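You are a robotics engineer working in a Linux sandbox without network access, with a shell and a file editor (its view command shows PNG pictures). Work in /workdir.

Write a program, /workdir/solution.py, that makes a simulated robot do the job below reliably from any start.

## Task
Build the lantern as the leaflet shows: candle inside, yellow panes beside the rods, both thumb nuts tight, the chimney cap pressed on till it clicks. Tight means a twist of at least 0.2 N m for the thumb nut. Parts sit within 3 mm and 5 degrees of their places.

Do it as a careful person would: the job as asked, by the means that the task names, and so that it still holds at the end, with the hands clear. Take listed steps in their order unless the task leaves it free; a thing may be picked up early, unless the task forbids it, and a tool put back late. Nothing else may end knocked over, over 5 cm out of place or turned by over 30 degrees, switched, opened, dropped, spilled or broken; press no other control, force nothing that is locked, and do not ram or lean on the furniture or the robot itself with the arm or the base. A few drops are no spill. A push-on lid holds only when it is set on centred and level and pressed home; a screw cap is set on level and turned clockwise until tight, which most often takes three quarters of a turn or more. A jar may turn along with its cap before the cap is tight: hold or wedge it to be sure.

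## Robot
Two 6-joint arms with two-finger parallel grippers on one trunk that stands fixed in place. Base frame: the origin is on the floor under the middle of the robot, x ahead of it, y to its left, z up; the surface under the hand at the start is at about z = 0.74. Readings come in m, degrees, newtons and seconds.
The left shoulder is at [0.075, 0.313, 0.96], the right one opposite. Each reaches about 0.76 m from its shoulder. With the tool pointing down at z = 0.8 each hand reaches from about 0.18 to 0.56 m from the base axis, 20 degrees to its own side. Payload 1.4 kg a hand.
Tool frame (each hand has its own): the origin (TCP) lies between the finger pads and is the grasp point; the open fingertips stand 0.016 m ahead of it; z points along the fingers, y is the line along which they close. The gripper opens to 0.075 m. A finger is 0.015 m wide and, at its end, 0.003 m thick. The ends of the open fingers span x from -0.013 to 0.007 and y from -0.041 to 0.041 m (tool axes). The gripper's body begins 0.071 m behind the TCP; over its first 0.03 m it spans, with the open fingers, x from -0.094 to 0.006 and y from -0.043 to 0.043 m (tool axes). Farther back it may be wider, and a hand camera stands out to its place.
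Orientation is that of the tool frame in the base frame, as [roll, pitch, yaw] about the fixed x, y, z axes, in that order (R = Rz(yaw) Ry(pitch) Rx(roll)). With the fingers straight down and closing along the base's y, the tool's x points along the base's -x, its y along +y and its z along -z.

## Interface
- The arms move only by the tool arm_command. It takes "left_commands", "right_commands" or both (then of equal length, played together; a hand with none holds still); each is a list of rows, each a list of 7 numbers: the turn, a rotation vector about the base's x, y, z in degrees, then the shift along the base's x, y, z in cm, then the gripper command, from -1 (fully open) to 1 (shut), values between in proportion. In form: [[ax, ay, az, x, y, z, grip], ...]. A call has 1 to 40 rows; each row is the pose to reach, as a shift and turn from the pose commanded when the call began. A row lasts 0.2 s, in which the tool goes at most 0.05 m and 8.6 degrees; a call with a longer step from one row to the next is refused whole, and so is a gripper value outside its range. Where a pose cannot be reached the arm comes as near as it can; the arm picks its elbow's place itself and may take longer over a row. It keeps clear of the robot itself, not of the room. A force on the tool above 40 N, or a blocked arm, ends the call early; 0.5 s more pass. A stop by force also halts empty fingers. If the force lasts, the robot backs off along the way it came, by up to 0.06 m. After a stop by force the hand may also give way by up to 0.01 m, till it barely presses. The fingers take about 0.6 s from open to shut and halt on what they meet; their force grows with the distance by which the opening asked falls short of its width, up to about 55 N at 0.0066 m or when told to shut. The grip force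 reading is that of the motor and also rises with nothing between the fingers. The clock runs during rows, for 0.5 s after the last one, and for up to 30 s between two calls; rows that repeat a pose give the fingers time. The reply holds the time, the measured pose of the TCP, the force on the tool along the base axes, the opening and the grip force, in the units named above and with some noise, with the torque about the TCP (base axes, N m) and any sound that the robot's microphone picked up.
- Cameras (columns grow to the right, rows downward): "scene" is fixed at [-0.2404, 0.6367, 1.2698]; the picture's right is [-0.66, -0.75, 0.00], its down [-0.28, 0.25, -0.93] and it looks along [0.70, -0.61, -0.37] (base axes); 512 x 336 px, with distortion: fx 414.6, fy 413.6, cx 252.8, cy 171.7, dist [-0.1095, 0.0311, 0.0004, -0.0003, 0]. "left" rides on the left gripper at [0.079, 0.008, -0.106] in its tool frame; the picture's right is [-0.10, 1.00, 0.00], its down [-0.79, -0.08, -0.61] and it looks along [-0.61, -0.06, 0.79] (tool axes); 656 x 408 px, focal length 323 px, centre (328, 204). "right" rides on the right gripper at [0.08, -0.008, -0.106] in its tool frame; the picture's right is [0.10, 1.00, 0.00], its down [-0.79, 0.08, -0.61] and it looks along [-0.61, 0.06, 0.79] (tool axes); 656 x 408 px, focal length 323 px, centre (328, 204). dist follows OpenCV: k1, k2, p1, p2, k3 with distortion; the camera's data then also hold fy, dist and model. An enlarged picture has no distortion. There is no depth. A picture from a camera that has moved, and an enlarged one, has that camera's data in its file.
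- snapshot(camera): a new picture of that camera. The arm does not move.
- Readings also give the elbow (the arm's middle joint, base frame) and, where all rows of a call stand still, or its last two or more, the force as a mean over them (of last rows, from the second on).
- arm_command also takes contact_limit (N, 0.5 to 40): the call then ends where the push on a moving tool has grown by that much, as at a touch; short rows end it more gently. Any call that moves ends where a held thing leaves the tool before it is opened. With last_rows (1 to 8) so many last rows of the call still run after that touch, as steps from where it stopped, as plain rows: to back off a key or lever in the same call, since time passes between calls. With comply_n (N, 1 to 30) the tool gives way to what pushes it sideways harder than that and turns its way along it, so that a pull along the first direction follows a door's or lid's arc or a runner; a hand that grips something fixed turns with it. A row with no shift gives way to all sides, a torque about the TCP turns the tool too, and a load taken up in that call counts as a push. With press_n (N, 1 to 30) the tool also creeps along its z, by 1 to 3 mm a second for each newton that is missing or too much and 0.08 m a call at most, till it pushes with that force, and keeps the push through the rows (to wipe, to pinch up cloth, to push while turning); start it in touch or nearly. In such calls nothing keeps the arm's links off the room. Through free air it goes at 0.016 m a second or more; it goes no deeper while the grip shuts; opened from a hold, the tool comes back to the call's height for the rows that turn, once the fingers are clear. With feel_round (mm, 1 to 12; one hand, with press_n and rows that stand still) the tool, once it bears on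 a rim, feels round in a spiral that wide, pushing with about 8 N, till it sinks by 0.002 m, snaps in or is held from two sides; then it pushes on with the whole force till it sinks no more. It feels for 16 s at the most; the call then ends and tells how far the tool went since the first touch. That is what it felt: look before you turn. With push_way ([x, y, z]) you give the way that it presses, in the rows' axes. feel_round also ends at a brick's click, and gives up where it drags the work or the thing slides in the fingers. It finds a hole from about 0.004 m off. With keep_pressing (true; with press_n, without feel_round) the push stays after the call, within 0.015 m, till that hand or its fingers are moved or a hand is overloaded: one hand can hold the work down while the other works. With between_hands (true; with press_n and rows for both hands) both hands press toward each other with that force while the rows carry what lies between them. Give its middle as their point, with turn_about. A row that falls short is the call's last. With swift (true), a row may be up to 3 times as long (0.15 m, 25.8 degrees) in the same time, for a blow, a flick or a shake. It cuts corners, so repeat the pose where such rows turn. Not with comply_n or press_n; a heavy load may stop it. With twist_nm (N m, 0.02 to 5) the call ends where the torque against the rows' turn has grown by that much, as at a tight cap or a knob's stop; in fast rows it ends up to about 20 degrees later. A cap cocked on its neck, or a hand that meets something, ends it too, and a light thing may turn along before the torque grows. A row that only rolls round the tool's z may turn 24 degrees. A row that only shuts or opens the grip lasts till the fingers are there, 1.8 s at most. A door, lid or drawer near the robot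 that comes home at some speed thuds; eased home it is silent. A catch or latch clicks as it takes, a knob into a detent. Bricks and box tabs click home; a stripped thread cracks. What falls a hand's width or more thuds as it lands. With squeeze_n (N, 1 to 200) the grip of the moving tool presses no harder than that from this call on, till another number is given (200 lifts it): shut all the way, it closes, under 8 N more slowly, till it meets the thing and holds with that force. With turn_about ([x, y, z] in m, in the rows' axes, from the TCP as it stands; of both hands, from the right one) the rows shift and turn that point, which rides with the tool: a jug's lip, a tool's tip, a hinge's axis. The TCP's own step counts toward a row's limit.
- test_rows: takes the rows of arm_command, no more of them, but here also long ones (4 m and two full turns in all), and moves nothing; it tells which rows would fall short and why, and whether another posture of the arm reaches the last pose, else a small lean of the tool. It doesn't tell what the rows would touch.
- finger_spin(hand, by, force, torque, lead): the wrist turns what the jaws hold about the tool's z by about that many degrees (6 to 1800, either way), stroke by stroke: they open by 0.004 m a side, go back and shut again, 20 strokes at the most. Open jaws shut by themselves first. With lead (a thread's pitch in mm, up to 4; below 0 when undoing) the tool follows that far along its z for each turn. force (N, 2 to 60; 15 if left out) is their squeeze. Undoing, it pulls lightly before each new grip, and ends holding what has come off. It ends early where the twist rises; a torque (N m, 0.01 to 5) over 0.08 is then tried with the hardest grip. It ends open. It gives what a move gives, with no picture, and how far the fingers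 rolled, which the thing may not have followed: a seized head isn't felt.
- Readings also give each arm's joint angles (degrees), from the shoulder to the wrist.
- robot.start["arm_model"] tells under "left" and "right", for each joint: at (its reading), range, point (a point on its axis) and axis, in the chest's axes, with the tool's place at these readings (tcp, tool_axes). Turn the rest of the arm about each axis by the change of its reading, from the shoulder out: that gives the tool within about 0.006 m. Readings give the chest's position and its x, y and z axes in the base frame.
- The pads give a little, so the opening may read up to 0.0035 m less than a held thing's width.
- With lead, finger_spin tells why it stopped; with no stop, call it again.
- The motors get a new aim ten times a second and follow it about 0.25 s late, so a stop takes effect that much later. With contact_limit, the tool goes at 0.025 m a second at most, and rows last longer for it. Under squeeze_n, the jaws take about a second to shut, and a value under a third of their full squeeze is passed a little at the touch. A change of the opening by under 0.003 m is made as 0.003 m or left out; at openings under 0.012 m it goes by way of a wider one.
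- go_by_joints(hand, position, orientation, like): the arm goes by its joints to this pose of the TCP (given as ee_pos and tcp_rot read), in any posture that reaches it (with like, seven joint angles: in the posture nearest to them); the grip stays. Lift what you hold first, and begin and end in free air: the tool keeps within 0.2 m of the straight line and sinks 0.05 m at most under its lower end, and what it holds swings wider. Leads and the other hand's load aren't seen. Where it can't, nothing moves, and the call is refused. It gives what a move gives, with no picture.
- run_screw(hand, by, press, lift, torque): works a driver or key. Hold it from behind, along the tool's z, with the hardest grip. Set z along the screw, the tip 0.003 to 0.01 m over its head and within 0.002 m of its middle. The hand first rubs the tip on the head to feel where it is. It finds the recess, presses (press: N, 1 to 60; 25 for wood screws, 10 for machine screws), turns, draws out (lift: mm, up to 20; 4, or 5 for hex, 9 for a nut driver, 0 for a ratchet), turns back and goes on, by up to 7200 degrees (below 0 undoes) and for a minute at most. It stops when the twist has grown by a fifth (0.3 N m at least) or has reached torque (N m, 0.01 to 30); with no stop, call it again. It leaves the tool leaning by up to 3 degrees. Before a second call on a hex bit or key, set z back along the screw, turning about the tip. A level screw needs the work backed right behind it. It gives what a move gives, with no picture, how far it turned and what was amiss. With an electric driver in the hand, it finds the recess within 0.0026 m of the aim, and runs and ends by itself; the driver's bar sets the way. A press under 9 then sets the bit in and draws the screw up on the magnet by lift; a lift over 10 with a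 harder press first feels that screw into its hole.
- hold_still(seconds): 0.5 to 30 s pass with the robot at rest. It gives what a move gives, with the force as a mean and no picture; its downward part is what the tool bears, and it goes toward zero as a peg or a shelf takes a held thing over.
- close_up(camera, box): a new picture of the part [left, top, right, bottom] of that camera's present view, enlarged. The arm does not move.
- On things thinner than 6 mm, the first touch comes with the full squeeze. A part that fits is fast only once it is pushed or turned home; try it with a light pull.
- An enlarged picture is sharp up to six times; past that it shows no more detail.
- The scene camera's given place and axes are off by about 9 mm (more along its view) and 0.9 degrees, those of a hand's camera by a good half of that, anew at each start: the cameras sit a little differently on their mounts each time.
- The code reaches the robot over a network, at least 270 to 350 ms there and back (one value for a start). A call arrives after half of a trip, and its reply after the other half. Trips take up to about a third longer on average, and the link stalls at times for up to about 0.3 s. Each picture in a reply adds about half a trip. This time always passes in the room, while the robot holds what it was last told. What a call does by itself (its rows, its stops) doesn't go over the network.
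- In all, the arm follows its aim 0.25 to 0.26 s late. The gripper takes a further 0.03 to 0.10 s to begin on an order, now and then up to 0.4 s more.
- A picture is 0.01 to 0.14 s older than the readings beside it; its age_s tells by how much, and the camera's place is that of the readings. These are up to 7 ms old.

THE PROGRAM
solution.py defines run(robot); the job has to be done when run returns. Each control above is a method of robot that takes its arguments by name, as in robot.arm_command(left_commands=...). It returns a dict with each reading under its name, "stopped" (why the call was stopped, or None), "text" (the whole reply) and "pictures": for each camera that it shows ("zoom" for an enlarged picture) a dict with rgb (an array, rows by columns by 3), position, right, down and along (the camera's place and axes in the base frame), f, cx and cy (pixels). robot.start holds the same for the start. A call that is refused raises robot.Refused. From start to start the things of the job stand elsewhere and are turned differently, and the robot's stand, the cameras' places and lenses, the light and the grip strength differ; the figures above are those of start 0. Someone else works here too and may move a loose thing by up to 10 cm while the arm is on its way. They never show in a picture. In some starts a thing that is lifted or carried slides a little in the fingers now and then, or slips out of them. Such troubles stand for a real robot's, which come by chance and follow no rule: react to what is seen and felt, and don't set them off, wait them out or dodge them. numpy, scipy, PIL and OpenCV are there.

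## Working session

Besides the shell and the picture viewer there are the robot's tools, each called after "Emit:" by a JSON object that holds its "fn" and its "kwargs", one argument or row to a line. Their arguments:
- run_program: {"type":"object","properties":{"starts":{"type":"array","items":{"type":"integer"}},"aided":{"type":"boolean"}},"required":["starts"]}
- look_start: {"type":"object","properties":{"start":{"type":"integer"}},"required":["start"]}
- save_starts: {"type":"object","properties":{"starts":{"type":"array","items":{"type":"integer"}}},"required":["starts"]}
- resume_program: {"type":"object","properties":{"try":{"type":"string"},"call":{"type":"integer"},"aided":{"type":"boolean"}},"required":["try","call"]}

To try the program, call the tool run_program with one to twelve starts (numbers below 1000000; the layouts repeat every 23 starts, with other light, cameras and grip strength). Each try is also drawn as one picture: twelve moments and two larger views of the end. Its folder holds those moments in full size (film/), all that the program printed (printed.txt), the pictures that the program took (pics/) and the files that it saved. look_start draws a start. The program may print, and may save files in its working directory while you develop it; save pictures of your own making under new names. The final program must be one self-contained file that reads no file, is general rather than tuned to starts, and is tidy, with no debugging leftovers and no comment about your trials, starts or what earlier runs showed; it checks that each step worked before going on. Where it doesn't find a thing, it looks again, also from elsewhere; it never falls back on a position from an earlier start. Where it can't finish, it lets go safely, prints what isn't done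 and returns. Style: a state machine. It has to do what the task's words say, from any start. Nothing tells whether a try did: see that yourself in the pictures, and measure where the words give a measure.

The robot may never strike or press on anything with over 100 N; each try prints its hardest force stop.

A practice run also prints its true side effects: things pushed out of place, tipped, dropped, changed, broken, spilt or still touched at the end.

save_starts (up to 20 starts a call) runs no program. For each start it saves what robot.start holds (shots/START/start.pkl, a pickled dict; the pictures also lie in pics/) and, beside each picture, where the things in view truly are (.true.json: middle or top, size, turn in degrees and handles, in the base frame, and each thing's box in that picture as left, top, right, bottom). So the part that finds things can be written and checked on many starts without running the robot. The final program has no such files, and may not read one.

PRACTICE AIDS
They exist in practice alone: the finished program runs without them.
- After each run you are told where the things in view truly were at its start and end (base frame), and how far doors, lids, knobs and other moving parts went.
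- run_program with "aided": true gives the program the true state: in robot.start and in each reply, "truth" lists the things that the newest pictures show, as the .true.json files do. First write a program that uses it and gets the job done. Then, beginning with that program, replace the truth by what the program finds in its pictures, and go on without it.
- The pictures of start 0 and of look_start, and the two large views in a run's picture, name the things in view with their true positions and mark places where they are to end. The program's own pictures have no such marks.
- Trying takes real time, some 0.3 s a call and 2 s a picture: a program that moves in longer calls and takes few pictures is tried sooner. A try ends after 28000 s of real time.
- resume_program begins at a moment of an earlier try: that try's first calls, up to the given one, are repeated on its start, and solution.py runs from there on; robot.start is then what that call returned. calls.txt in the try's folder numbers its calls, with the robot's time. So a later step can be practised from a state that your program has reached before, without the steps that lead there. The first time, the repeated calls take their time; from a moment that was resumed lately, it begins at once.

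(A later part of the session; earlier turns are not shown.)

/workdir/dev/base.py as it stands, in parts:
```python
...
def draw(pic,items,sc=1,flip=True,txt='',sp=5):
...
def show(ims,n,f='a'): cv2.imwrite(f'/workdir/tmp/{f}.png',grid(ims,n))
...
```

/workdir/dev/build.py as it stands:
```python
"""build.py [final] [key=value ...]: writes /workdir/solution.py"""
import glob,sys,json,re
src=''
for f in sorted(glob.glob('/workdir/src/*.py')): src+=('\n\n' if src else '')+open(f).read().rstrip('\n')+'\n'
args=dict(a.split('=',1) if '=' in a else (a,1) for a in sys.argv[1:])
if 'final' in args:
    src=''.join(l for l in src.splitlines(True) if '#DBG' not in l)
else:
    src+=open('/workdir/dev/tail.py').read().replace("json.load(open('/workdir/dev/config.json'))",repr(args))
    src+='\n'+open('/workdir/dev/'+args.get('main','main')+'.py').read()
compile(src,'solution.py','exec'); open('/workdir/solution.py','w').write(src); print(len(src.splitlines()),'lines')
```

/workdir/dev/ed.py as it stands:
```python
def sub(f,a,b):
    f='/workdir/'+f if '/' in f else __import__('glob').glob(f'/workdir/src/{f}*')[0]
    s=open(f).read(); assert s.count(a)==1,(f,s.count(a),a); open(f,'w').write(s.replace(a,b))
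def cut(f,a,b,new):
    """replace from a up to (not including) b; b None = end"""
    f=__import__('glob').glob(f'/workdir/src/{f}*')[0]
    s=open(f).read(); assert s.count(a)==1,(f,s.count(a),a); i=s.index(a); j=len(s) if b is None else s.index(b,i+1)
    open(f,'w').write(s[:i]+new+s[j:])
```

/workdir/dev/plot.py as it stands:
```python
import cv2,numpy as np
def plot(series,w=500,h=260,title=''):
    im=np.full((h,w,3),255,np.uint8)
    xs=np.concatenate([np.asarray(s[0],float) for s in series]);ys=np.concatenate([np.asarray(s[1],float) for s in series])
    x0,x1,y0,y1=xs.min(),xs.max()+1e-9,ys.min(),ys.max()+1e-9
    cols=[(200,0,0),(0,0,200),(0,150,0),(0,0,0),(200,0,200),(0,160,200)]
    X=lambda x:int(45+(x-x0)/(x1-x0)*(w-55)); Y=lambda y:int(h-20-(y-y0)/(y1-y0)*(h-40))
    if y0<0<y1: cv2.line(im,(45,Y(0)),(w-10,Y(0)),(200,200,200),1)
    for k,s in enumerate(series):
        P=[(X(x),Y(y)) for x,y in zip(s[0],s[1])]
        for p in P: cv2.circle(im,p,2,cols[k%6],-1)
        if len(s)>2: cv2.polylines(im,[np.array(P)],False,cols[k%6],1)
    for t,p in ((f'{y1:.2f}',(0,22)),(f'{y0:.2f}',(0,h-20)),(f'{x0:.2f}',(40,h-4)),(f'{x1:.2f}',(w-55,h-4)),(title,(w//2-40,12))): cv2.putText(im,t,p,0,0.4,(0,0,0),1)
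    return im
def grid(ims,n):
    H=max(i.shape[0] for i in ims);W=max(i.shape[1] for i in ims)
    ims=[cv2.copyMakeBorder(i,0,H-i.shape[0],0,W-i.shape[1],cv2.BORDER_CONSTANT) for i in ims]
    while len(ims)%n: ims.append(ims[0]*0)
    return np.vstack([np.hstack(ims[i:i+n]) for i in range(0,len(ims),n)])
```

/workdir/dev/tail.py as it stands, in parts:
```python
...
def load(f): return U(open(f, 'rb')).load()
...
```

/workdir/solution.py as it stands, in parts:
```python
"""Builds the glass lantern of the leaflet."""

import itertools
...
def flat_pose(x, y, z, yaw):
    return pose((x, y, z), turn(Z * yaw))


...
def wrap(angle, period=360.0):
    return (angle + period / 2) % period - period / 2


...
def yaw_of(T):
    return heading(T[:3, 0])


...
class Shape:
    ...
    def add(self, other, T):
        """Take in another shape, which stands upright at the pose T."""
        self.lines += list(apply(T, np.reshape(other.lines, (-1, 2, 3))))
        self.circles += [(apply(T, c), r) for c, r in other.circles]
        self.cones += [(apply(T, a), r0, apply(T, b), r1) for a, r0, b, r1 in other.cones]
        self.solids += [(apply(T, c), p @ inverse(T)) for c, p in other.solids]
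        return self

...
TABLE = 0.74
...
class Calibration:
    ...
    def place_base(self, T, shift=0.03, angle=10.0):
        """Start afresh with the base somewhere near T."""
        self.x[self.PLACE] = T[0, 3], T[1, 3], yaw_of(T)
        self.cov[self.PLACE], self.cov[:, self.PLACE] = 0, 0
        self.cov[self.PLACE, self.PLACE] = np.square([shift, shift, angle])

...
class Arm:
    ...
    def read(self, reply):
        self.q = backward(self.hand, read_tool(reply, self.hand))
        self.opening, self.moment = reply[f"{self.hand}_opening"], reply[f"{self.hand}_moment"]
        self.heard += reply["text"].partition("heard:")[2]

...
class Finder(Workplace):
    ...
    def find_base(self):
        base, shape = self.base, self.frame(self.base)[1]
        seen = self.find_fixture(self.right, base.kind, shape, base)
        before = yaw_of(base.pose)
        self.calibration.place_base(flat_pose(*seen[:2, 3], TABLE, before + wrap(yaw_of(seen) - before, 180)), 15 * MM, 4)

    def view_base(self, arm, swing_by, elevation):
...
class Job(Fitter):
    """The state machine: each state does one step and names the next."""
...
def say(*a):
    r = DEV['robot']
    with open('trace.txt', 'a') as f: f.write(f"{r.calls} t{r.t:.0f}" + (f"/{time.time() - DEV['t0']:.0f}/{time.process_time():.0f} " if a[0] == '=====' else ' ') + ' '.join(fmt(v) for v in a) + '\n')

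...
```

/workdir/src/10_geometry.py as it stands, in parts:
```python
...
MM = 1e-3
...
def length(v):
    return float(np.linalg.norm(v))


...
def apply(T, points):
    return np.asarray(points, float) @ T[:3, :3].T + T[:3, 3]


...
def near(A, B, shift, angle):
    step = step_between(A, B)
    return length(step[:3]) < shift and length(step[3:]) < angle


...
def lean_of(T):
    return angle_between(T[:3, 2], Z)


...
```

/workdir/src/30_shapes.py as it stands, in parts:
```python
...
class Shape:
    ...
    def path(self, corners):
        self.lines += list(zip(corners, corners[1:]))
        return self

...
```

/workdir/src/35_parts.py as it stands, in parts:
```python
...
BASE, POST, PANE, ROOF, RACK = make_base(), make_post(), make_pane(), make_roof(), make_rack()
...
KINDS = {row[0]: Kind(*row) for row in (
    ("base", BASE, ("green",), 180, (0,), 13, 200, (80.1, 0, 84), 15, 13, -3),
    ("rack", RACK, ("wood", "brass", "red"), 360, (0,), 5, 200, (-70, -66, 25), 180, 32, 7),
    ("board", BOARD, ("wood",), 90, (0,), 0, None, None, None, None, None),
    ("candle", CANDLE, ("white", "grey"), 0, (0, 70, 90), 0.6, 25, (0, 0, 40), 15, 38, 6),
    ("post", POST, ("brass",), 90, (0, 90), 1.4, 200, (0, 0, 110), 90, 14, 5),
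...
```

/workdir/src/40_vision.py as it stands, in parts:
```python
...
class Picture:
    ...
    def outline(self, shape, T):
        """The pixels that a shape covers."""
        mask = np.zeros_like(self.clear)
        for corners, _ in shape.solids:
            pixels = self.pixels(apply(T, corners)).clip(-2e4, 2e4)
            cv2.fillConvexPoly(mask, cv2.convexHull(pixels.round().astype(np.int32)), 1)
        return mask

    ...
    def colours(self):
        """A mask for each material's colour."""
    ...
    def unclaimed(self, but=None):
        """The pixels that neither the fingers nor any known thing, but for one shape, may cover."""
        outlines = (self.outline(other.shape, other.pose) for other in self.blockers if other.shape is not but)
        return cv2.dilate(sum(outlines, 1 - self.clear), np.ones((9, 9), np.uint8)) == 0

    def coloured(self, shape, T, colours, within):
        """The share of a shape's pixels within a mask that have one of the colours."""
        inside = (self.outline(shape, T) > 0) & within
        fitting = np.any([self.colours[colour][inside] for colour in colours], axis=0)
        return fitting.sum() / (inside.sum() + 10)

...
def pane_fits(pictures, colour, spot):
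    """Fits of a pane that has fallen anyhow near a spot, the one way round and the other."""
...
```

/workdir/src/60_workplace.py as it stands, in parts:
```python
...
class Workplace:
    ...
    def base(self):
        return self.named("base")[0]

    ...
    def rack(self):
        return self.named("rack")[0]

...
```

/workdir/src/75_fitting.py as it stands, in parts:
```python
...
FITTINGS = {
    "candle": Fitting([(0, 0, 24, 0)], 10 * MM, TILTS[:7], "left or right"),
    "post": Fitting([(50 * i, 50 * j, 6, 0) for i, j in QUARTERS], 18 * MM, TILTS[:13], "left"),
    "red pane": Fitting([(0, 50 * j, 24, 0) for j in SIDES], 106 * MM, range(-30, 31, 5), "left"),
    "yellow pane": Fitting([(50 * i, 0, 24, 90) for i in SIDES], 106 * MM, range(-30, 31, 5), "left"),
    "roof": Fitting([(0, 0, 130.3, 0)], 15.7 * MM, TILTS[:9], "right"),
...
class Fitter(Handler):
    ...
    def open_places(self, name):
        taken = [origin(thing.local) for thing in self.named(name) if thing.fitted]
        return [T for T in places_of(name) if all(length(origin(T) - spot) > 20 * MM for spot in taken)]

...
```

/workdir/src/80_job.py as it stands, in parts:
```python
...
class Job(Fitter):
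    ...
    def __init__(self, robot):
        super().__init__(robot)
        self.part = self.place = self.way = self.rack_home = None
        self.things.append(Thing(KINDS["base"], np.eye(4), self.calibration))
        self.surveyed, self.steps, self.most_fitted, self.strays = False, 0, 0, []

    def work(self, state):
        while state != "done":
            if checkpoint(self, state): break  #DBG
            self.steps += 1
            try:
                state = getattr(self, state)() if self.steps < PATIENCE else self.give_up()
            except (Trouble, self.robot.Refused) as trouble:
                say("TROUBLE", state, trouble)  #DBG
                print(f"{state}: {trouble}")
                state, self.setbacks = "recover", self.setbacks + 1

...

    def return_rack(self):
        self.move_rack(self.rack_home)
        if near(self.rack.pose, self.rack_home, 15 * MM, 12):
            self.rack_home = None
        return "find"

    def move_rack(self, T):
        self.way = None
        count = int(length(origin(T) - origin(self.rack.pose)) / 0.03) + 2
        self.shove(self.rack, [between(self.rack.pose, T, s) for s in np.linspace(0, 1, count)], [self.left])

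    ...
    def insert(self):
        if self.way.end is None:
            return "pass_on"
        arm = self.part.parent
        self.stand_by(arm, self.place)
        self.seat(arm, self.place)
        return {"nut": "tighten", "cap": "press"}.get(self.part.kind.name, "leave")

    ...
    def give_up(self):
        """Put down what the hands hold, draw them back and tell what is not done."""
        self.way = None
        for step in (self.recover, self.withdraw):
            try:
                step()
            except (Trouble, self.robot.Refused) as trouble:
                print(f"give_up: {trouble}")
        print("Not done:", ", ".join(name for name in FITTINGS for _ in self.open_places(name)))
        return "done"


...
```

```bash
cd /workdir/dev && cat > pl2.py <<'E'
from base import *
job=load('/workdir/runs/060_start321/ck/240.pkl')
ims=[]
def gain_map(picture, colour, spot, loss):
    shown=picture.colours[colour]
    free=picture.unclaimed(RACK)
    same=[o for o in picture.blockers if o.shape is PANE]
    other=sum((picture.outline(o.shape,o.pose) for o in same),1-picture.clear)
    other=cv2.dilate(other,np.ones((9,9),np.uint8))==0
    gain=np.where(shown,other*1.0,-loss*free)
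    gain = cv2.GaussianBlur(gain.astype(np.float32), (0, 0), 4 * MM * picture.f / length(spot - picture.eye))
    return np.pad(gain[1:-1, 1:-1], 1)
for n in ('245','361','521'):
    d=load(glob.glob(f'/workdir/runs/060_start321/dbg/{n}*.pkl')[0]); ps=d[1]
    spot=job.base.centre
    kind=KINDS['red pane']
    for k,fit in enumerate(pane_fits(ps,'red',spot)):
        print(n,round(fit.share,2),fit.count,apply(fit.pose,PANE.middle).round(3),round(lean_of(fit.pose)),[round(p.coloured(PANE,fit.pose,kind.colours,p.clear>0),2) for p in ps])
        if k==0:
            ims+= [draw(p,[(PANE,fit.pose)],0.45) for p in ps]
            for p in ps:
                g=gain_map(p,'red',spot,1); ims.append(cv2.resize(cv2.cvtColor((g*127+128).astype(np.uint8),cv2.COLOR_GRAY2BGR),None,fx=.45,fy=.45)[::-1,::-1].copy())
show(ims,4)
E
python3 pl2.py
```

```text
245 0.31 95 [0.288 0.079 0.784] 49 [np.float64(0.02), np.float64(0.34)]
245 0.27 81 [0.296 0.087 0.793] 84 [np.float64(0.0), np.float64(0.52)]
361 0.0 0 [ 0.173 -0.023  0.814] 27 [np.float64(0.0), np.float64(0.0)]
361 0.0 0 [ 0.173 -0.023  0.814] 88 [np.float64(0.0), np.float64(0.0)]
521 0.0 0 [ 0.173 -0.023  0.814] 27 [np.float64(0.0), np.float64(0.0)]
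521 0.0 0 [ 0.173 -0.023  0.814] 88 [np.float64(0.0), np.float64(0.0)]
```

View /workdir/tmp/a.png

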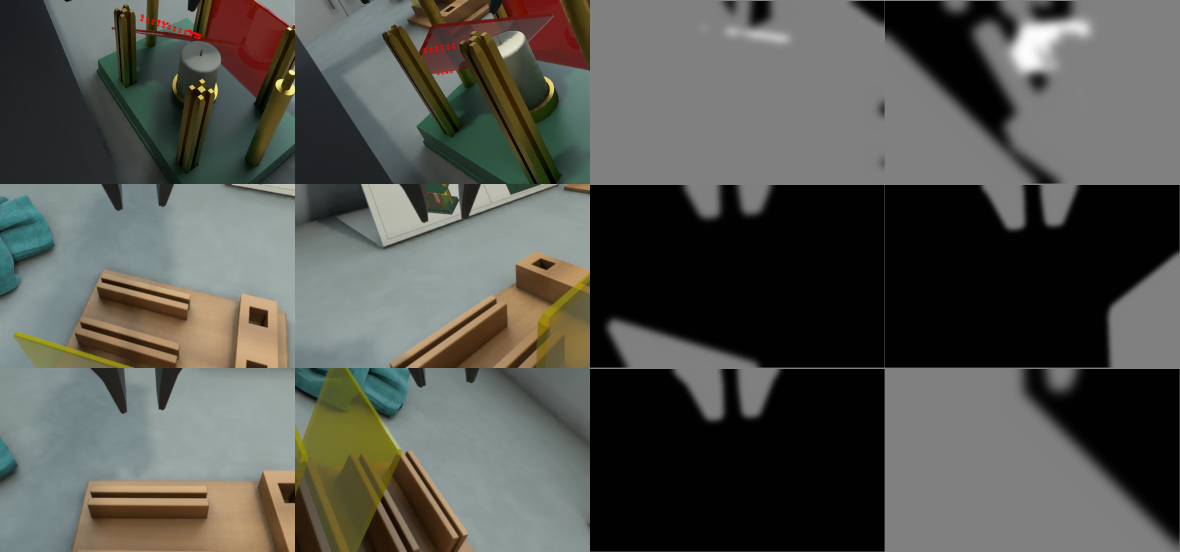

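```bash
cd /workdir && python3 - <<'E'
import sys; sys.path.insert(0,'/workdir/dev')
from ed import *
sub('80','''        self.surveyed, self.steps, self.most_fitted, self.strays = False, 0, 0, []
''','''        self.surveyed, self.steps, self.most_fitted, self.strays = False, 0, 0, []
        self.troubles = Trouble, robot.Refused, np.linalg.LinAlgError
''')
sub('80','''            except (Trouble, self.robot.Refused) as trouble:
                say(''','''            except self.troubles as trouble:
                say(''')
sub('80','''    def return_rack(self):
        self.move_rack(self.rack_home)
        if near(self.rack.pose, self.rack_home, 15 * MM, 12):
            self.rack_home = None
        return "find"
''','''    def return_rack(self):
        if self.rack_home is not None:
            self.move_rack(self.rack_home)
            if near(self.rack.pose, self.rack_home, 15 * MM, 12):
                self.rack_home = None
        return "find"
''')
sub('80','''        """Put down what the hands hold, draw them back and tell what is not done."""
        self.way = None
        for step in (self.recover, self.withdraw):
            try:
                step()
            except (Trouble, self.robot.Refused) as trouble:
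                print(f"give_up: {trouble}")
        print("Not done:", ", ".join(name for name in FITTINGS for _ in self.open_places(name)))
''','''        """Put down what the hands hold, tidy up and tell what is not done."""
        self.way = None
        for step in (self.recover, self.return_rack, self.recover, self.withdraw):
            try:
                step()
            except self.troubles as trouble:
                print(f"give_up: {trouble}")
        undone = [f"fit {name}" for name in FITTINGS for _ in self.open_places(name)]
        if self.rack_home is not None:
            undone.append("put the rack back")
        print("Not done:", ", ".join(undone or ["draw the hands back"]))
''')
E
cat src/40_vision.py | sed -n '1,78p;113,302p'; cat src/50_calibration.py
```

```text
# ---------------------------------------------------------------- pictures

LINEAR = ((np.arange(256) / 255) ** 2.2).astype(np.float32)
EDGE_FLOOR = 0.025
DIRECTIONS = 8
PAD = 64

Blocker = namedtuple("Blocker", "shape pose margin")
Fit = namedtuple("Fit", "pose info share count")


class Picture:
    """A picture of a hand camera; place is the camera's pose and slack how far that may be off."""

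    def __init__(self, data, place, slack=1.5 * MM):
        self.rgb = np.ascontiguousarray(np.asarray(data["rgb"])[:, :, :3])
        self.f = float(data["f"])
        self.centre = vec(data["cx"] - 0.5, data["cy"] - 0.5)
        self.size = vec(*self.rgb.shape[1::-1])
        self.place, self.slack, self.blockers = place, slack, []
        self.clear = np.ones(self.rgb.shape[:2], np.uint8)
        self.fields = {}
        r, g, b = cv2.split(cv2.GaussianBlur(cv2.LUT(self.rgb, LINEAR), (0, 0), 0.8))
        self.tones = cv2.merge([(r + g + b) / 3, 1.2 * (r - g), 0.7 * ((r + g) / 2 - b)])
        self.brightness = cv2.GaussianBlur(self.tones[:, :, 0], (0, 0), 1.0) + 0.02

    @property
    def eye(self):
        return self.place[:3, 3]

    def local(self, points):
        return (np.asarray(points, float) - self.eye) @ self.place[:3, :3]

    def pixels(self, points):
        seen = self.local(points)
        return seen[..., :2] / np.maximum(seen[..., 2:], 1e-3) * self.f + self.centre

    def rays(self, pixels):
        flat = (np.asarray(pixels, float) - self.centre) / self.f
        return np.concatenate([flat, np.ones_like(flat[..., :1])], axis=-1) @ self.place[:3, :3].T

    def at_height(self, pixels, z):
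        rays = self.rays(pixels)
        return self.eye + rays * (z - self.eye[2]) / np.minimum(rays[..., 2:], -1e-3)

    def outline(self, shape, T):
        """The pixels that a shape covers."""
        mask = np.zeros_like(self.clear)
        for corners, _ in shape.solids:
            pixels = self.pixels(apply(T, corners)).clip(-2e4, 2e4)
            cv2.fillConvexPoly(mask, cv2.convexHull(pixels.round().astype(np.int32)), 1)
        return mask

    def mask_out(self, shape, T, margin):
        gap = cv2.distanceTransform(1 - self.outline(shape, T), cv2.DIST_L2, 3)
        self.clear[gap < margin] = 0

    def shows(self, pixels):
        inside = ((pixels > 3) & (pixels < self.size - 4)).all(-1)
        u, v = np.where(inside[:, None], pixels, 0).round().astype(int).T
        return inside & (self.clear[v, u] > 0)

    def edges_near(self, pixels, normals, reach, keep=3):
        """Offsets and strengths of the strongest edges along each normal."""
        pitch = max(0.5, reach / 24)
        offsets = np.arange(-reach - pitch, reach + 1.5 * pitch, pitch)
        along = normals[:, None, ::-1] * (1, -1)
        line = pixels[:, None] + normals[:, None] * offsets[:, None]
        profile = sum(sample(self.tones, line + k * along) for k in (-1.5, 0, 1.5)) / 3
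        change = np.linalg.norm(np.gradient(profile, pitch, axis=1), axis=2)
        before, here, after = change[:, :-2], change[:, 1:-1], change[:, 2:]
        strength = here / sample(self.brightness, line[:, 1:-1])
        peak = (here > before) & (here >= after) & (strength > EDGE_FLOOR)
        peak &= strength > 0.2 * strength.max(1, keepdims=True)
        bend = np.minimum(before - 2 * here + after, -1e-9)
        place = offsets[1:-1] + 0.5 * pitch * (before - after) / bend
        best = np.argsort(-strength * peak, axis=1)[:, :keep]
        return (np.take_along_axis(np.where(peak, place, 1e6), best, 1),
    @cached_property
    def edges(self):
        """Strength (0 to 1) and direction of the edge at each pixel."""
        gx = cv2.Sobel(self.tones, cv2.CV_32F, 1, 0, scale=1 / 8)
        gy = cv2.Sobel(self.tones, cv2.CV_32F, 0, 1, scale=1 / 8)
        xx, yy, xy = (np.einsum("ijk,ijk->ij", a, b) for a, b in ((gx, gx), (gy, gy), (gx, gy)))
        strength = np.sqrt(xx + yy) / self.brightness
        strength = np.clip((strength - EDGE_FLOOR) / (3 * EDGE_FLOOR), 0, 1) * self.clear
        return strength, np.arctan2(2 * xy, xx - yy)

    def field(self, scale):
        """For each direction a shrunken map that is high on its edges and zero on average."""
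        if scale not in self.fields:
            strength, doubled = self.edges
            maps = []
            for k in range(DIRECTIONS):
                m = strength * np.clip(3 * np.cos(doubled - 2 * np.pi * k / DIRECTIONS) - 1.6, 0, 1)
                if scale > 1:
                    m = cv2.dilate(m, np.ones((scale, scale), np.uint8))
                    m = cv2.resize(m, None, fx=1 / scale, fy=1 / scale, interpolation=cv2.INTER_AREA)
                m = cv2.GaussianBlur(m, (0, 0), 0.7) - 0.7 * cv2.blur(m, (11, 11))
                maps.append(np.pad(m, 2 * PAD))
            self.fields[scale] = np.array(maps, np.float32)
        return self.fields[scale]


def sample(image, pixels):
    return cv2.remap(image, pixels.astype(np.float32), None, cv2.INTER_LINEAR,
                     borderMode=cv2.BORDER_REPLICATE)


def hidden(eye, points, blockers):
    """Which of the points something hides."""
    covered = np.zeros(len(points), bool)
    for other in blockers:
        back = inverse(other.pose)
        covered |= other.shape.hides(apply(back, eye), apply(back, points), other.margin)
    return covered


def facing_edges(picture, shape, T, spacing=6.0):
    """Points and directions (in the shape's frame) of the edges that nothing hides."""
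    eye = apply(inverse(T), picture.eye)
    points, ways = shape.samples(eye, spacing * length(shape.middle - eye) / picture.f)
    beyond = points + (points - eye) * (shape.smooth & (points[:, 2:] > 0))
    keep = ~shape.hides(eye, beyond, -0.12 * MM) & (picture.local(apply(T, points))[:, 2] > 0.02)
    keep &= np.abs((ways * unit(points - eye)).sum(1)) < 0.985
    points, ways = points[keep], ways[keep]
    keep = ~hidden(picture.eye, apply(T, points), picture.blockers)
    return points[keep], ways[keep]


def edge_pixels(picture, T, points, ways):
    pixels = picture.pixels(apply(T, points))
    along = unit(picture.pixels(apply(T, points + 1e-4 * ways)) - pixels + 1e-12)
    return pixels, along[:, ::-1] * (1, -1)


def search(picture, shape, guesses, reach, scale=2, keep_height=True):
    """Slide each guessed pose over the picture by up to reach pixels; gives (score, pose) each."""
    span = int(np.clip(reach / scale, 1, PAD))
    windows = sliding_window_view(picture.field(scale), (2 * span + 1,) * 2, axis=(1, 2))
    found = []
    for T in guesses:
        points, ways = facing_edges(picture, shape, T, spacing=3.0 * scale)
        pixels, normals = edge_pixels(picture, T, points, ways)
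        near = ((pixels > -span * scale) & (pixels < picture.size + (span - 2) * scale)).all(1)
        if near.sum() < 8:
            found.append((0.0, T))
            continue
        u, v = ((pixels[near] + 0.5) / scale + 2 * PAD - span).astype(int).T
        k = np.round(np.arctan2(*normals[near].T[::-1]) / np.pi * DIRECTIONS).astype(int)
        scores = windows[k % DIRECTIONS, v, u].sum(0) / len(points)
        row, column = np.unravel_index(scores.argmax(), scores.shape)
        middle = apply(T, shape.middle)
        pixel = picture.pixels(middle) + (vec(column, row) - span) * scale
        if keep_height:
            moved = shifted(T, picture.at_height(pixel, middle[2]) - middle)
        else:
            moved = turned(T, swing(middle - picture.eye, picture.rays(pixel)), picture.eye)
        found.append((float(scores.max()), moved))
    return found


def best_first(found):
    return sorted(found, key=lambda entry: -entry[0])


class EdgeMatch:
    """A shape's edge points paired with the edges that one picture shows near them."""

    def __init__(self, picture, shape, T, reach):
        points, ways = facing_edges(picture, shape, T)
        pixels, normals = edge_pixels(picture, T, points, ways)
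        shown = picture.shows(pixels)
        self.picture, self.points, self.normals = picture, points[shown], normals[shown]
        self.targets = self.strengths = np.zeros((0, 1))
        if shown.any():
            offsets, self.strengths = picture.edges_near(pixels[shown], self.normals, reach)
            self.targets = (pixels * normals).sum(1)[shown, None] + offsets

    def misses(self, T):
        """For each point the distance to the nearest edge, and how clear that edge is."""
        here = (self.picture.pixels(apply(T, self.points)) * self.normals).sum(1)
        gaps = self.targets - here[:, None]
        nearest = np.arange(len(gaps)), np.abs(gaps).argmin(1)
        return gaps[nearest], np.minimum(self.strengths[nearest] / (3 * EDGE_FLOOR), 1)

    def hits(self, T):
        misses, clarity = self.misses(T)
        return clarity * np.clip(2 - np.abs(misses), 0, 1)

    def rates(self, T):
        """Pixels that each point moves along its normal for a unit step of the pose."""
        seen = self.picture.local(apply(T, self.points))
        inward = -(self.normals * seen[:, :2]).sum(1) / seen[:, 2]
        push = np.column_stack([self.normals, inward]) * self.picture.f / seen[:, 2:]
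        push = push @ self.picture.place[:3, :3].T @ T[:3, :3]
        return np.hstack([push, np.radians(np.cross(self.points, push))])

    def equations(self, T, width):
        rates, (misses, clarity) = self.rates(T), self.misses(T)
        weights = clarity / (1 + (misses / width) ** 2) ** 2 / max(width, 1.5) ** 2
        return rates.T @ (rates * weights[:, None]), rates.T @ (weights * misses)


def firmness(picture, shape, T):
    """How firmly a picture binds a pose, given its camera's slack and the doubt in its depth."""
    sight = apply(inverse(T), picture.eye) - shape.middle
    doubt = spread(picture.slack, 0.1 + 100 * picture.slack)
    doubt[:3, :3] += np.outer(sight, sight) * (0.12 * MM / shape.radius) ** 2
    return np.linalg.inv(doubt)


def fit_edges(pictures, shape, T, doubt, starts=None, reaches=(10, 5, 3)):
    """Refine the pose T, whose covariance is doubt, so that the shape's edges meet those in the
    pictures; starts may tell for each picture about where it shows the shape."""
    prior, stiffness = T, np.linalg.inv(doubt)
    firm = [firmness(picture, shape, T) for picture in pictures]
    slips = [step_between(T, start) for start in starts or [T] * len(pictures)]
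    for reach in reaches:
        matches = [EdgeMatch(picture, shape, nudged(T, slip), reach)
                   for picture, slip in zip(pictures, slips)]
        for width in np.geomspace(reach * 0.7, max(0.7, reach * 0.2), 5):
            info, pull, parts = np.zeros((6, 6)), stiffness @ step_between(T, prior), []
            for match, slip, C in zip(matches, slips, firm):
                H, b = match.equations(nudged(T, slip), width)
                give, b = np.linalg.inv(H + C), b + H @ slip
                info, pull = info + C @ give @ H, pull + C @ give @ b
                parts.append((give @ b, give @ H))
            step = np.linalg.solve(info + stiffness, pull)
            T, slips = nudged(T, step), [a - B @ step for a, B in parts]
    hits = np.concatenate([m.hits(nudged(T, slip)) for m, slip in zip(matches, slips)])
    return Fit(T, info, float(hits.sum() / max(len(hits), 1)), len(hits))


def locate(picture, shape, T, doubt, enough=0.88, rounds=3):
    """The best fit of a shape near the pose T, starting from many poses within the doubt."""
    best = fit_edges([picture], shape, T, doubt, reaches=(10, 6, 4, 3))
    steps = np.random.default_rng(0).standard_normal((rounds, 24, 6)) @ np.linalg.cholesky(doubt).T
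    middle = apply(T, shape.middle)
    scatter = picture.pixels([apply(nudged(T, step), shape.middle) for step in steps[0]])
    reach = np.clip(3.2 * (scatter - picture.pixels(middle)).std(0).max(), 8, 150)
    scale = int(np.clip(shape.radius * picture.f / length(middle - picture.eye) / 40, 1, 4))
    for number, batch in enumerate(steps):
        if best.share > enough:
            break
        centre = best.pose if number % 2 else T
        guesses = [nudged(centre, step * (0.5 if number % 2 else 1.3)) for step in batch]
        aim = apply(centre, shape.middle) - picture.eye
        guesses = [turned(G, swing(apply(G, shape.middle) - picture.eye, aim), picture.eye)
                   for G in [centre, *guesses]]
        for _, start in best_first(search(picture, shape, guesses, reach, scale, False))[:3]:
            fit = fit_edges([picture], shape, T, doubt, [start], (3 * scale + 2, 2 * scale + 2, 4, 3))
            best = max(best, fit, key=lambda f: merit(f, T, doubt))
    return best


def lengthwise(pictures, shape, T):
    """The pose T of a long shape, slid along its z axis to where its ends fit best too."""
    def share(P):
        hits = np.concatenate([EdgeMatch(picture, shape, P, 3).hits(P) for picture in pictures])
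        return hits.sum() / (len(hits) + 1)
    return max((T @ pose(Z * z * MM) for z in np.arange(-24, 25, 1.5)), key=share)


def merit(fit, T, doubt):
    """A fit's share, less a little if it is far from what was expected or rests on few edges."""
    step = step_between(T, fit.pose)
    return fit.share - 0.002 * step @ np.linalg.solve(doubt, step) - 3 / (fit.count + 3)
# ---------------------------------------------------------------- self-calibration


class Calibration:
    """A Kalman filter that learns from pictures of the fingers and of the lantern's base
    where each tool and camera truly is for given readings, and where the base stands."""

    OFFSET, FLEX, LOCAL, ROOT, MOUNT = (np.arange(6) + 6 * k for k in range(5))
    FIRST, PLACE = {"left": 0, "right": 30}, np.arange(60, 63)
    MEAN = np.r_[np.zeros(6), 0, 1.2, -1, 8, 13, 3, np.zeros(10), -1.1, np.zeros(7)]
    LOCAL_DOUBT = vec(0.06, 0.1, 0.1, 0.15, 0.15, 0.15)
    DOUBT = np.r_[0.15, 0.8, 0.8, 2.5, 2, 2, 0.1, 1, 2, 4, 3, 6, LOCAL_DOUBT,
                  12 * MM, 2 * MM, 3 * MM, 0.1, 0.4, 0.3, 4 * MM, 3 * MM, 5 * MM, 0.35, 0.35, 0.35]
    BACKLASH = vec(0.12, 0.04, 0.04, 0.05, 0.05, 0.05)
    HAND_CENTRE = vec(-0.04, 0, -0.12)

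    def __init__(self, given_mounts):
        self.given_mounts = given_mounts
        self.x = np.r_[self.MEAN, self.MEAN, 0, 0, 0]
        self.cov = np.diag(np.r_[self.DOUBT, self.DOUBT, 0, 0, 0] ** 2)
        self.last_seen = {hand: np.zeros(6) for hand in ROOTS}

    def part(self, hand, which):
        return self.x[self.FIRST[hand] + which]

    def nearness(self, hand, q):
        """How much of the error seen in the last picture is still there in this posture."""
        return math.exp(-np.abs(q - self.last_seen[hand]).max() / 40)

    def levers(self, hand, q):
        return joint_torques(hand, q, -Z, self.HAND_CENTRE)

    def true_joints(self, hand, q):
        return (q + self.part(hand, self.OFFSET) + self.part(hand, self.FLEX) * self.levers(hand, q)
                + self.part(hand, self.LOCAL) * self.nearness(hand, q))

    def root_error(self, hand):
        return nudged(pose(ROOTS[hand]), self.part(hand, self.ROOT)) @ pose(-ROOTS[hand])

    def tool(self, hand, q):
        return self.root_error(hand) @ forward(hand, self.true_joints(hand, q))

    def joints(self, hand, T):
        """The readings at which the tool truly has the pose T."""
        wanted = q = backward(hand, inverse(self.root_error(hand)) @ T)
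        for _ in range(2):
            q = wanted - (self.true_joints(hand, q) - q)
        return q

    def mount(self, hand):
        return nudged(self.given_mounts[hand], self.part(hand, self.MOUNT))

    def camera(self, hand, q):
        return self.tool(hand, q) @ self.mount(hand)

    @property
    def pose(self):
        """Where the base stands."""
        x, y, yaw = self.x[self.PLACE]
        return flat_pose(x, y, TABLE, yaw)

    def place_base(self, T, shift=0.03, angle=10.0):
        """Start afresh with the base somewhere near T."""
        self.x[self.PLACE] = T[0, 3], T[1, 3], yaw_of(T)
        self.cov[self.PLACE], self.cov[:, self.PLACE] = 0, 0
        self.cov[self.PLACE, self.PLACE] = np.square([shift, shift, angle])

    def learn(self, model, noise):
        """An iterated update; model gives the residual and its rates for the present state."""
        start = self.x.copy()
        for _ in range(3):
            residual, H = model()
            gain = self.cov @ H.T @ np.linalg.inv(H @ self.cov @ H.T + noise)
            self.x = start + gain @ (residual + H @ (self.x - start))
        rest = np.eye(len(start)) - gain @ H
        self.cov = rest @ self.cov @ rest.T + gain @ noise @ gain.T

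    def see_fingers(self, hand, seen, info):
        """seen is the tool's pose in its camera's frame."""
        def model():
            mount, H = self.mount(hand), np.zeros((6, len(self.x)))
            H[:, self.FIRST[hand] + self.MOUNT] = -frame_rates(mount, np.eye(4))
            return step_between(inverse(mount), seen), H
        self.learn(model, covariance(info) + spread(0.2 * MM, 0.2))

    def rates(self, hand, q, T):
        """How the pose at which a camera sees T, taken to ride on the base, changes with the
        state; and the covariance that backlash adds."""
        first, H = self.FIRST[hand], np.zeros((6, len(self.x)))
        _, points, axes = chain(hand, self.true_joints(hand, q))
        joints = -turn_rates(points, axes, T)
        H[:, first + self.OFFSET] = joints
        H[:, first + self.FLEX] = joints * self.levers(hand, q)
        H[:, first + self.LOCAL] = joints * self.nearness(hand, q)
        H[:, first + self.ROOT] = -frame_rates(pose(ROOTS[hand]), T)
        H[:, first + self.MOUNT] = -frame_rates(self.camera(hand, q), T)
        H[:, self.PLACE] = frame_rates(pose(origin(self.pose)), T)[:, [0, 1, 5]]
        return H, joints * self.BACKLASH ** 2 @ joints.T

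    def doubt(self, hand, q, T):
        """The covariance of the pose at which a camera will see T."""
        H, backlash = self.rates(hand, q, T)
        return 2 * (H @ self.cov @ H.T + backlash) + spread(1 * MM, 0.25)

    def see_base(self, hand, q, seen, info):
        """seen is the base's pose in the camera's frame."""
        def model():
            residual = step_between(self.pose, self.camera(hand, q) @ seen)
            return residual, self.rates(hand, q, self.pose)[0]
        local, kept = self.FIRST[hand] + self.LOCAL, self.nearness(hand, q)
        self.x[local] *= kept
        self.cov[local] *= kept
        self.cov[:, local] *= kept
        self.cov[local, local] += (1 - kept ** 2) * self.LOCAL_DOUBT ** 2
        self.cov[self.PLACE, self.PLACE] += np.square([0.1 * MM, 0.1 * MM, 0.05])
        self.last_seen[hand] = q
        H, backlash = self.rates(hand, q, self.pose)
        noise = covariance(info) + backlash + spread(0.25 * MM, 0.06)
        residual = model()[0]
        surprise = residual @ np.linalg.solve(H @ self.cov @ H.T + noise, residual)
        self.learn(model, noise * max(1, surprise / 12) ** 2)
        return surprise  #DBG


def covariance(info):
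    return np.linalg.inv(info + np.linalg.inv(spread(0.05, 20)))


def turn_rates(points, axes, T):
    """The step of T for one degree about each of the axes, which pass through the points."""
    shifts = np.radians(np.cross(axes, origin(T) - points))
    return np.hstack([shifts @ T[:3, :3], axes @ T[:3, :3]]).T


def frame_rates(frame, T):
    """The step of T when it rides on a frame that makes a unit step."""
    axes = frame[:3, :3].T
    shifts = np.vstack([(axes @ T[:3, :3]).T, np.zeros((3, 3))])
    return np.hstack([shifts, turn_rates(np.tile(origin(frame), (3, 1)), axes, T)])
```

```bash
cd /workdir && python3 dev/build.py final && python3 - <<'E'
import ast,re,collections
src=open('solution.py').read(); tree=ast.parse(src)
words=collections.Counter(re.findall(r'[A-Za-z_]\w*',src))
defs=set()
for n in ast.walk(tree):
    if isinstance(n,(ast.FunctionDef,ast.ClassDef)): defs.add(n.name)
    if isinstance(n,ast.Name) and isinstance(n.ctx,ast.Store): defs.add(n.id)
    if isinstance(n,ast.Attribute) and isinstance(n.ctx,ast.Store): defs.add(n.attr)
    if isinstance(n,ast.alias): defs.add(n.asname or n.name)
print('once only:',sorted(d for d in defs if words[d]<2))
for f in ast.walk(tree):
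    if isinstance(f,ast.FunctionDef):
        loads={n.id for n in ast.walk(f) if isinstance(n,ast.Name) and isinstance(n.ctx,ast.Load)}
        stores={n.id for n in ast.walk(f) if isinstance(n,ast.Name) and isinstance(n.ctx,ast.Store)}|{a.arg for a in f.args.args}
        u=stores-loads-{'_','self'}
        if u: print('unused in',f.name,u)
import builtins
names={n.id for n in ast.walk(tree) if isinstance(n,ast.Name) and isinstance(n.ctx,ast.Load)}
args={a.arg for n in ast.walk(tree) if isinstance(n,ast.arguments) for a in n.args+n.kwonlyargs+[x for x in (n.vararg,n.kwarg) if x]}
exc={n.name for n in ast.walk(tree) if isinstance(n,ast.ExceptHandler)}
print('undefined:',names-defs-args-exc-set(dir(builtins)))
print('longest',max(map(len,src.splitlines())), 'over 120:',sum(len(l)>120 for l in src.splitlines()))
print(re.findall(r'.*(?:open\(|truth|DBG|pickle|say\(|note\().*',src))
E
grep -a "=====" runs/061_start330/trace.txt | awk '{print $1,$4,$5,$6}' | tr '\n' ';' | cut -c1-900
```

```text
2635 lines
once only: []
undefined: set()
longest 122 over 120: 1
[]
0 survey  ;23 find  ;50 choose  ;50 draw_base  ;79 find  ;79 choose  ;79 fetch candle ;85 insert  ;94 leave  ;99 choose  ;99 fetch post ;105 insert  ;115 leave  ;120 choose  ;120 fetch post ;126 insert  ;141 leave  ;146 choose  ;146 fetch post ;152 insert  ;168 leave  ;173 choose  ;173 draw_rack  ;185 find  ;185 choose  ;185 fetch post ;191 insert  ;206 leave  ;211 choose  ;211 fetch red pane;218 insert  ;227 leave  ;232 choose  ;232 fetch red pane;239 insert  ;249 leave  ;254 choose  ;254 fetch yellow pane;261 insert  ;270 leave  ;275 choose  ;275 fetch yellow pane;281 insert  ;292 leave  ;297 choose  ;297 return_rack  ;310 find  ;310 choose  ;310 fetch roof ;316 insert  ;327 leave  ;332 choose  ;332 fetch nut ;338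 insert  ;346 tighten  ;440 find  ;440 review  ;448 find  ;453 choose  ;453 fetch nut ;459 insert  ;468 tighten  ;558 find  ;558 review  ;565 find  ;569 choose  ;569 fetch cap
```

```bash
cd /workdir && awk 'length>120' solution.py; python3 dev/build.py ck=061_start330/ck/218 state=give_up setbacks=8
```

```text
        self.calibration.place_base(flat_pose(*seen[:2, 3], TABLE, before + wrap(yaw_of(seen) - before, 180)), 15 * MM, 4)
2818 lines
```

Emit:
{"fn": "resume_program", "kwargs": {
  "try": "061_start330",
  "call": 218
}}

```text
start 330: the program ran to its end; ended at 516 s after 22 calls; force stops 0; side effects: none; picture: runs/062_start330/film.png
truly, at the start (base frame, m): lantern base middle [0.506, -0.074, 0.813], turned -76.0 degrees; grooved post middle [0.563, 0.137, 0.812], turned -104.0 degrees; grooved post middle [0.518, 0.149, 0.812], turned -104.0 degrees; grooved post middle [0.473, 0.16, 0.812], turned -104.0 degrees; grooved post middle [0.429, 0.171, 0.812], turned -104.0 degrees; red glass pane middle [0.587, 0.241, 0.802], turned -104.0 degrees; red glass pane middle [0.542, 0.252, 0.802], turned -104.0 degrees; yellow glass pane middle [0.501, 0.262, 0.802], turned -104.0 degrees; yellow glass pane middle [0.456, 0.273, 0.802], turned -104.0 degrees; pillar candle middle [0.485, -0.23, 0.78], turned 90.0 degrees; lantern roof middle [0.605, -0.326, 0.781], turned 95.0 degrees; thumb nut middle [0.422, -0.277, 0.747], turned -50.0 degrees; thumb nut middle [0.485, -0.337, 0.757], turned 90.0 degrees; chimney cap middle [0.523, -0.458, 0.752], turned -180.0 degrees; teal t-shirt middle [0.503, 0.489, 0.772], its own corners (two of the hem, then the upper outer ends) [[0.424, 0.485, 0.741], [0.496, 0.493, 0.741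], [0.552, 0.391, 0.741], [0.448, 0.566, 0.741]], the middle of its top edge [0.587, 0.466, 0.745], 20% lying open; striped cloth middle [0.477, -0.615, 0.761], its own corners [[0.583, -0.601, 0.753], [0.55, -0.693, 0.741], [0.472, -0.666, 0.788], [0.414, -0.519, 0.741]], 25% lying open
truly, at the end (base frame, m): lantern base middle [0.281, -0.015, 0.813], turned -84.0 degrees; grooved post middle [0.226, 0.03, 0.808], turned -174.0 degrees; grooved post middle [0.325, 0.04, 0.808], turned -174.0 degrees; grooved post middle [0.236, -0.07, 0.808], turned -174.0 degrees; grooved post middle [0.336, -0.06, 0.808], turned -174.0 degrees; red glass pane middle [0.596, 0.241, 0.802], turned -103.0 degrees; red glass pane middle [0.552, 0.251, 0.802], turned -103.0 degrees; yellow glass pane middle [0.505, 0.263, 0.802], turned -103.0 degrees; yellow glass pane middle [0.46, 0.273, 0.802], turned -103.0 degrees; pillar candle middle [0.28, -0.015, 0.794], turned 141.0 degrees; lantern roof middle [0.605, -0.326, 0.781], turned 95.0 degrees; thumb nut middle [0.422, -0.277, 0.747], turned -50.0 degrees; thumb nut middle [0.485, -0.337, 0.757], turned 90.0 degrees; chimney cap middle [0.523, -0.458, 0.752], turned -180.0 degrees; pane stand middle [0.518, 0.219, 0.757], turned -103.0 degrees; teal t-shirt middle [0.503, 0.489, 0.772], its own corners (two of the hem, then the upper outer ends) [[0.424, 0.485, 0.741], [0.496, 0.493, 0.741], [0.552, 0.391, 0.741], [0.448, 0.566, 0.741]], the middle of its top edge [0.587, 0.466, 0.745], 20% lying open
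```

```bash
cd /workdir && cut -c1-250 runs/062_start330/printed.txt | head -3; python3 - <<'E'
import sys; sys.path.insert(0,'/workdir/dev')
from ed import *
sub('65','''        before = yaw_of(base.pose)
        self.calibration.place_base(flat_pose(*seen[:2, 3], TABLE, before + wrap(yaw_of(seen) - before, 180)), 15 * MM, 4)
''','''        yaw = yaw_of(base.pose) + wrap(yaw_of(seen) - yaw_of(base.pose), 180)
        self.calibration.place_base(flat_pose(*seen[:2, 3], TABLE, yaw), 15 * MM, 4)
''')
sub('00','''"""Builds the glass lantern of the leaflet."""
''','''"""Builds the glass lantern of the leaflet: candle, posts, panes, roof, thumb nuts and cap.

The hand cameras find each part by fitting its edges, and the lantern's base serves to calibrate
the arms. While one hand fits a part, the other one watches. The state machine is the class Job.
"""
''')
E
python3 dev/build.py final && cp solution.py old/final_A.py && md5sum solution.py && head -30 solution.py && tail -22 solution.py
```

```text
Not done: fit red pane, fit red pane, fit yellow pane, fit yellow pane, fit roof, fit nut, fit nut, fit cap
                                                                                                                                                                                                                                                          
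2639 lines
cd3b8ca8c8429e79e51fbf48fd72b275  solution.py
"""Builds the glass lantern of the leaflet: candle, posts, panes, roof, thumb nuts and cap.

The hand cameras find each part by fitting its edges, and the lantern's base serves to calibrate
the arms. While one hand fits a part, the other one watches. The state machine is the class Job.
"""

import itertools
import math
from collections import namedtuple
from contextlib import suppress
from functools import cached_property, lru_cache

import cv2
import numpy as np
from numpy.lib.stride_tricks import sliding_window_view
from scipy.sparse.csgraph import dijkstra
from scipy.spatial import ConvexHull
from scipy.spatial.distance import cdist
from scipy.spatial.transform import Rotation

cv2.setNumThreads(1)


# ---------------------------------------------------------------- geometry
# Lengths are in metres and angles in degrees; a pose is a 4 x 4 matrix.

X, Y, Z = np.eye(3)
MM = 1e-3


    def withdraw(self):
        for arm in self.arms:
            self.park(arm)
        return "done"

    def give_up(self):
        """Put down what the hands hold, tidy up and tell what is not done."""
        self.way = None
        for step in (self.recover, self.return_rack, self.recover, self.withdraw):
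            try:
                step()
            except self.troubles as trouble:
                print(f"give_up: {trouble}")
        undone = [f"fit {name}" for name in FITTINGS for _ in self.open_places(name)]
        if self.rack_home is not None:
            undone.append("put the rack back")
        print("Not done:", ", ".join(undone or ["draw the hands back"]))
        return "done"


def run(robot):
    Job(robot).work("survey")
```

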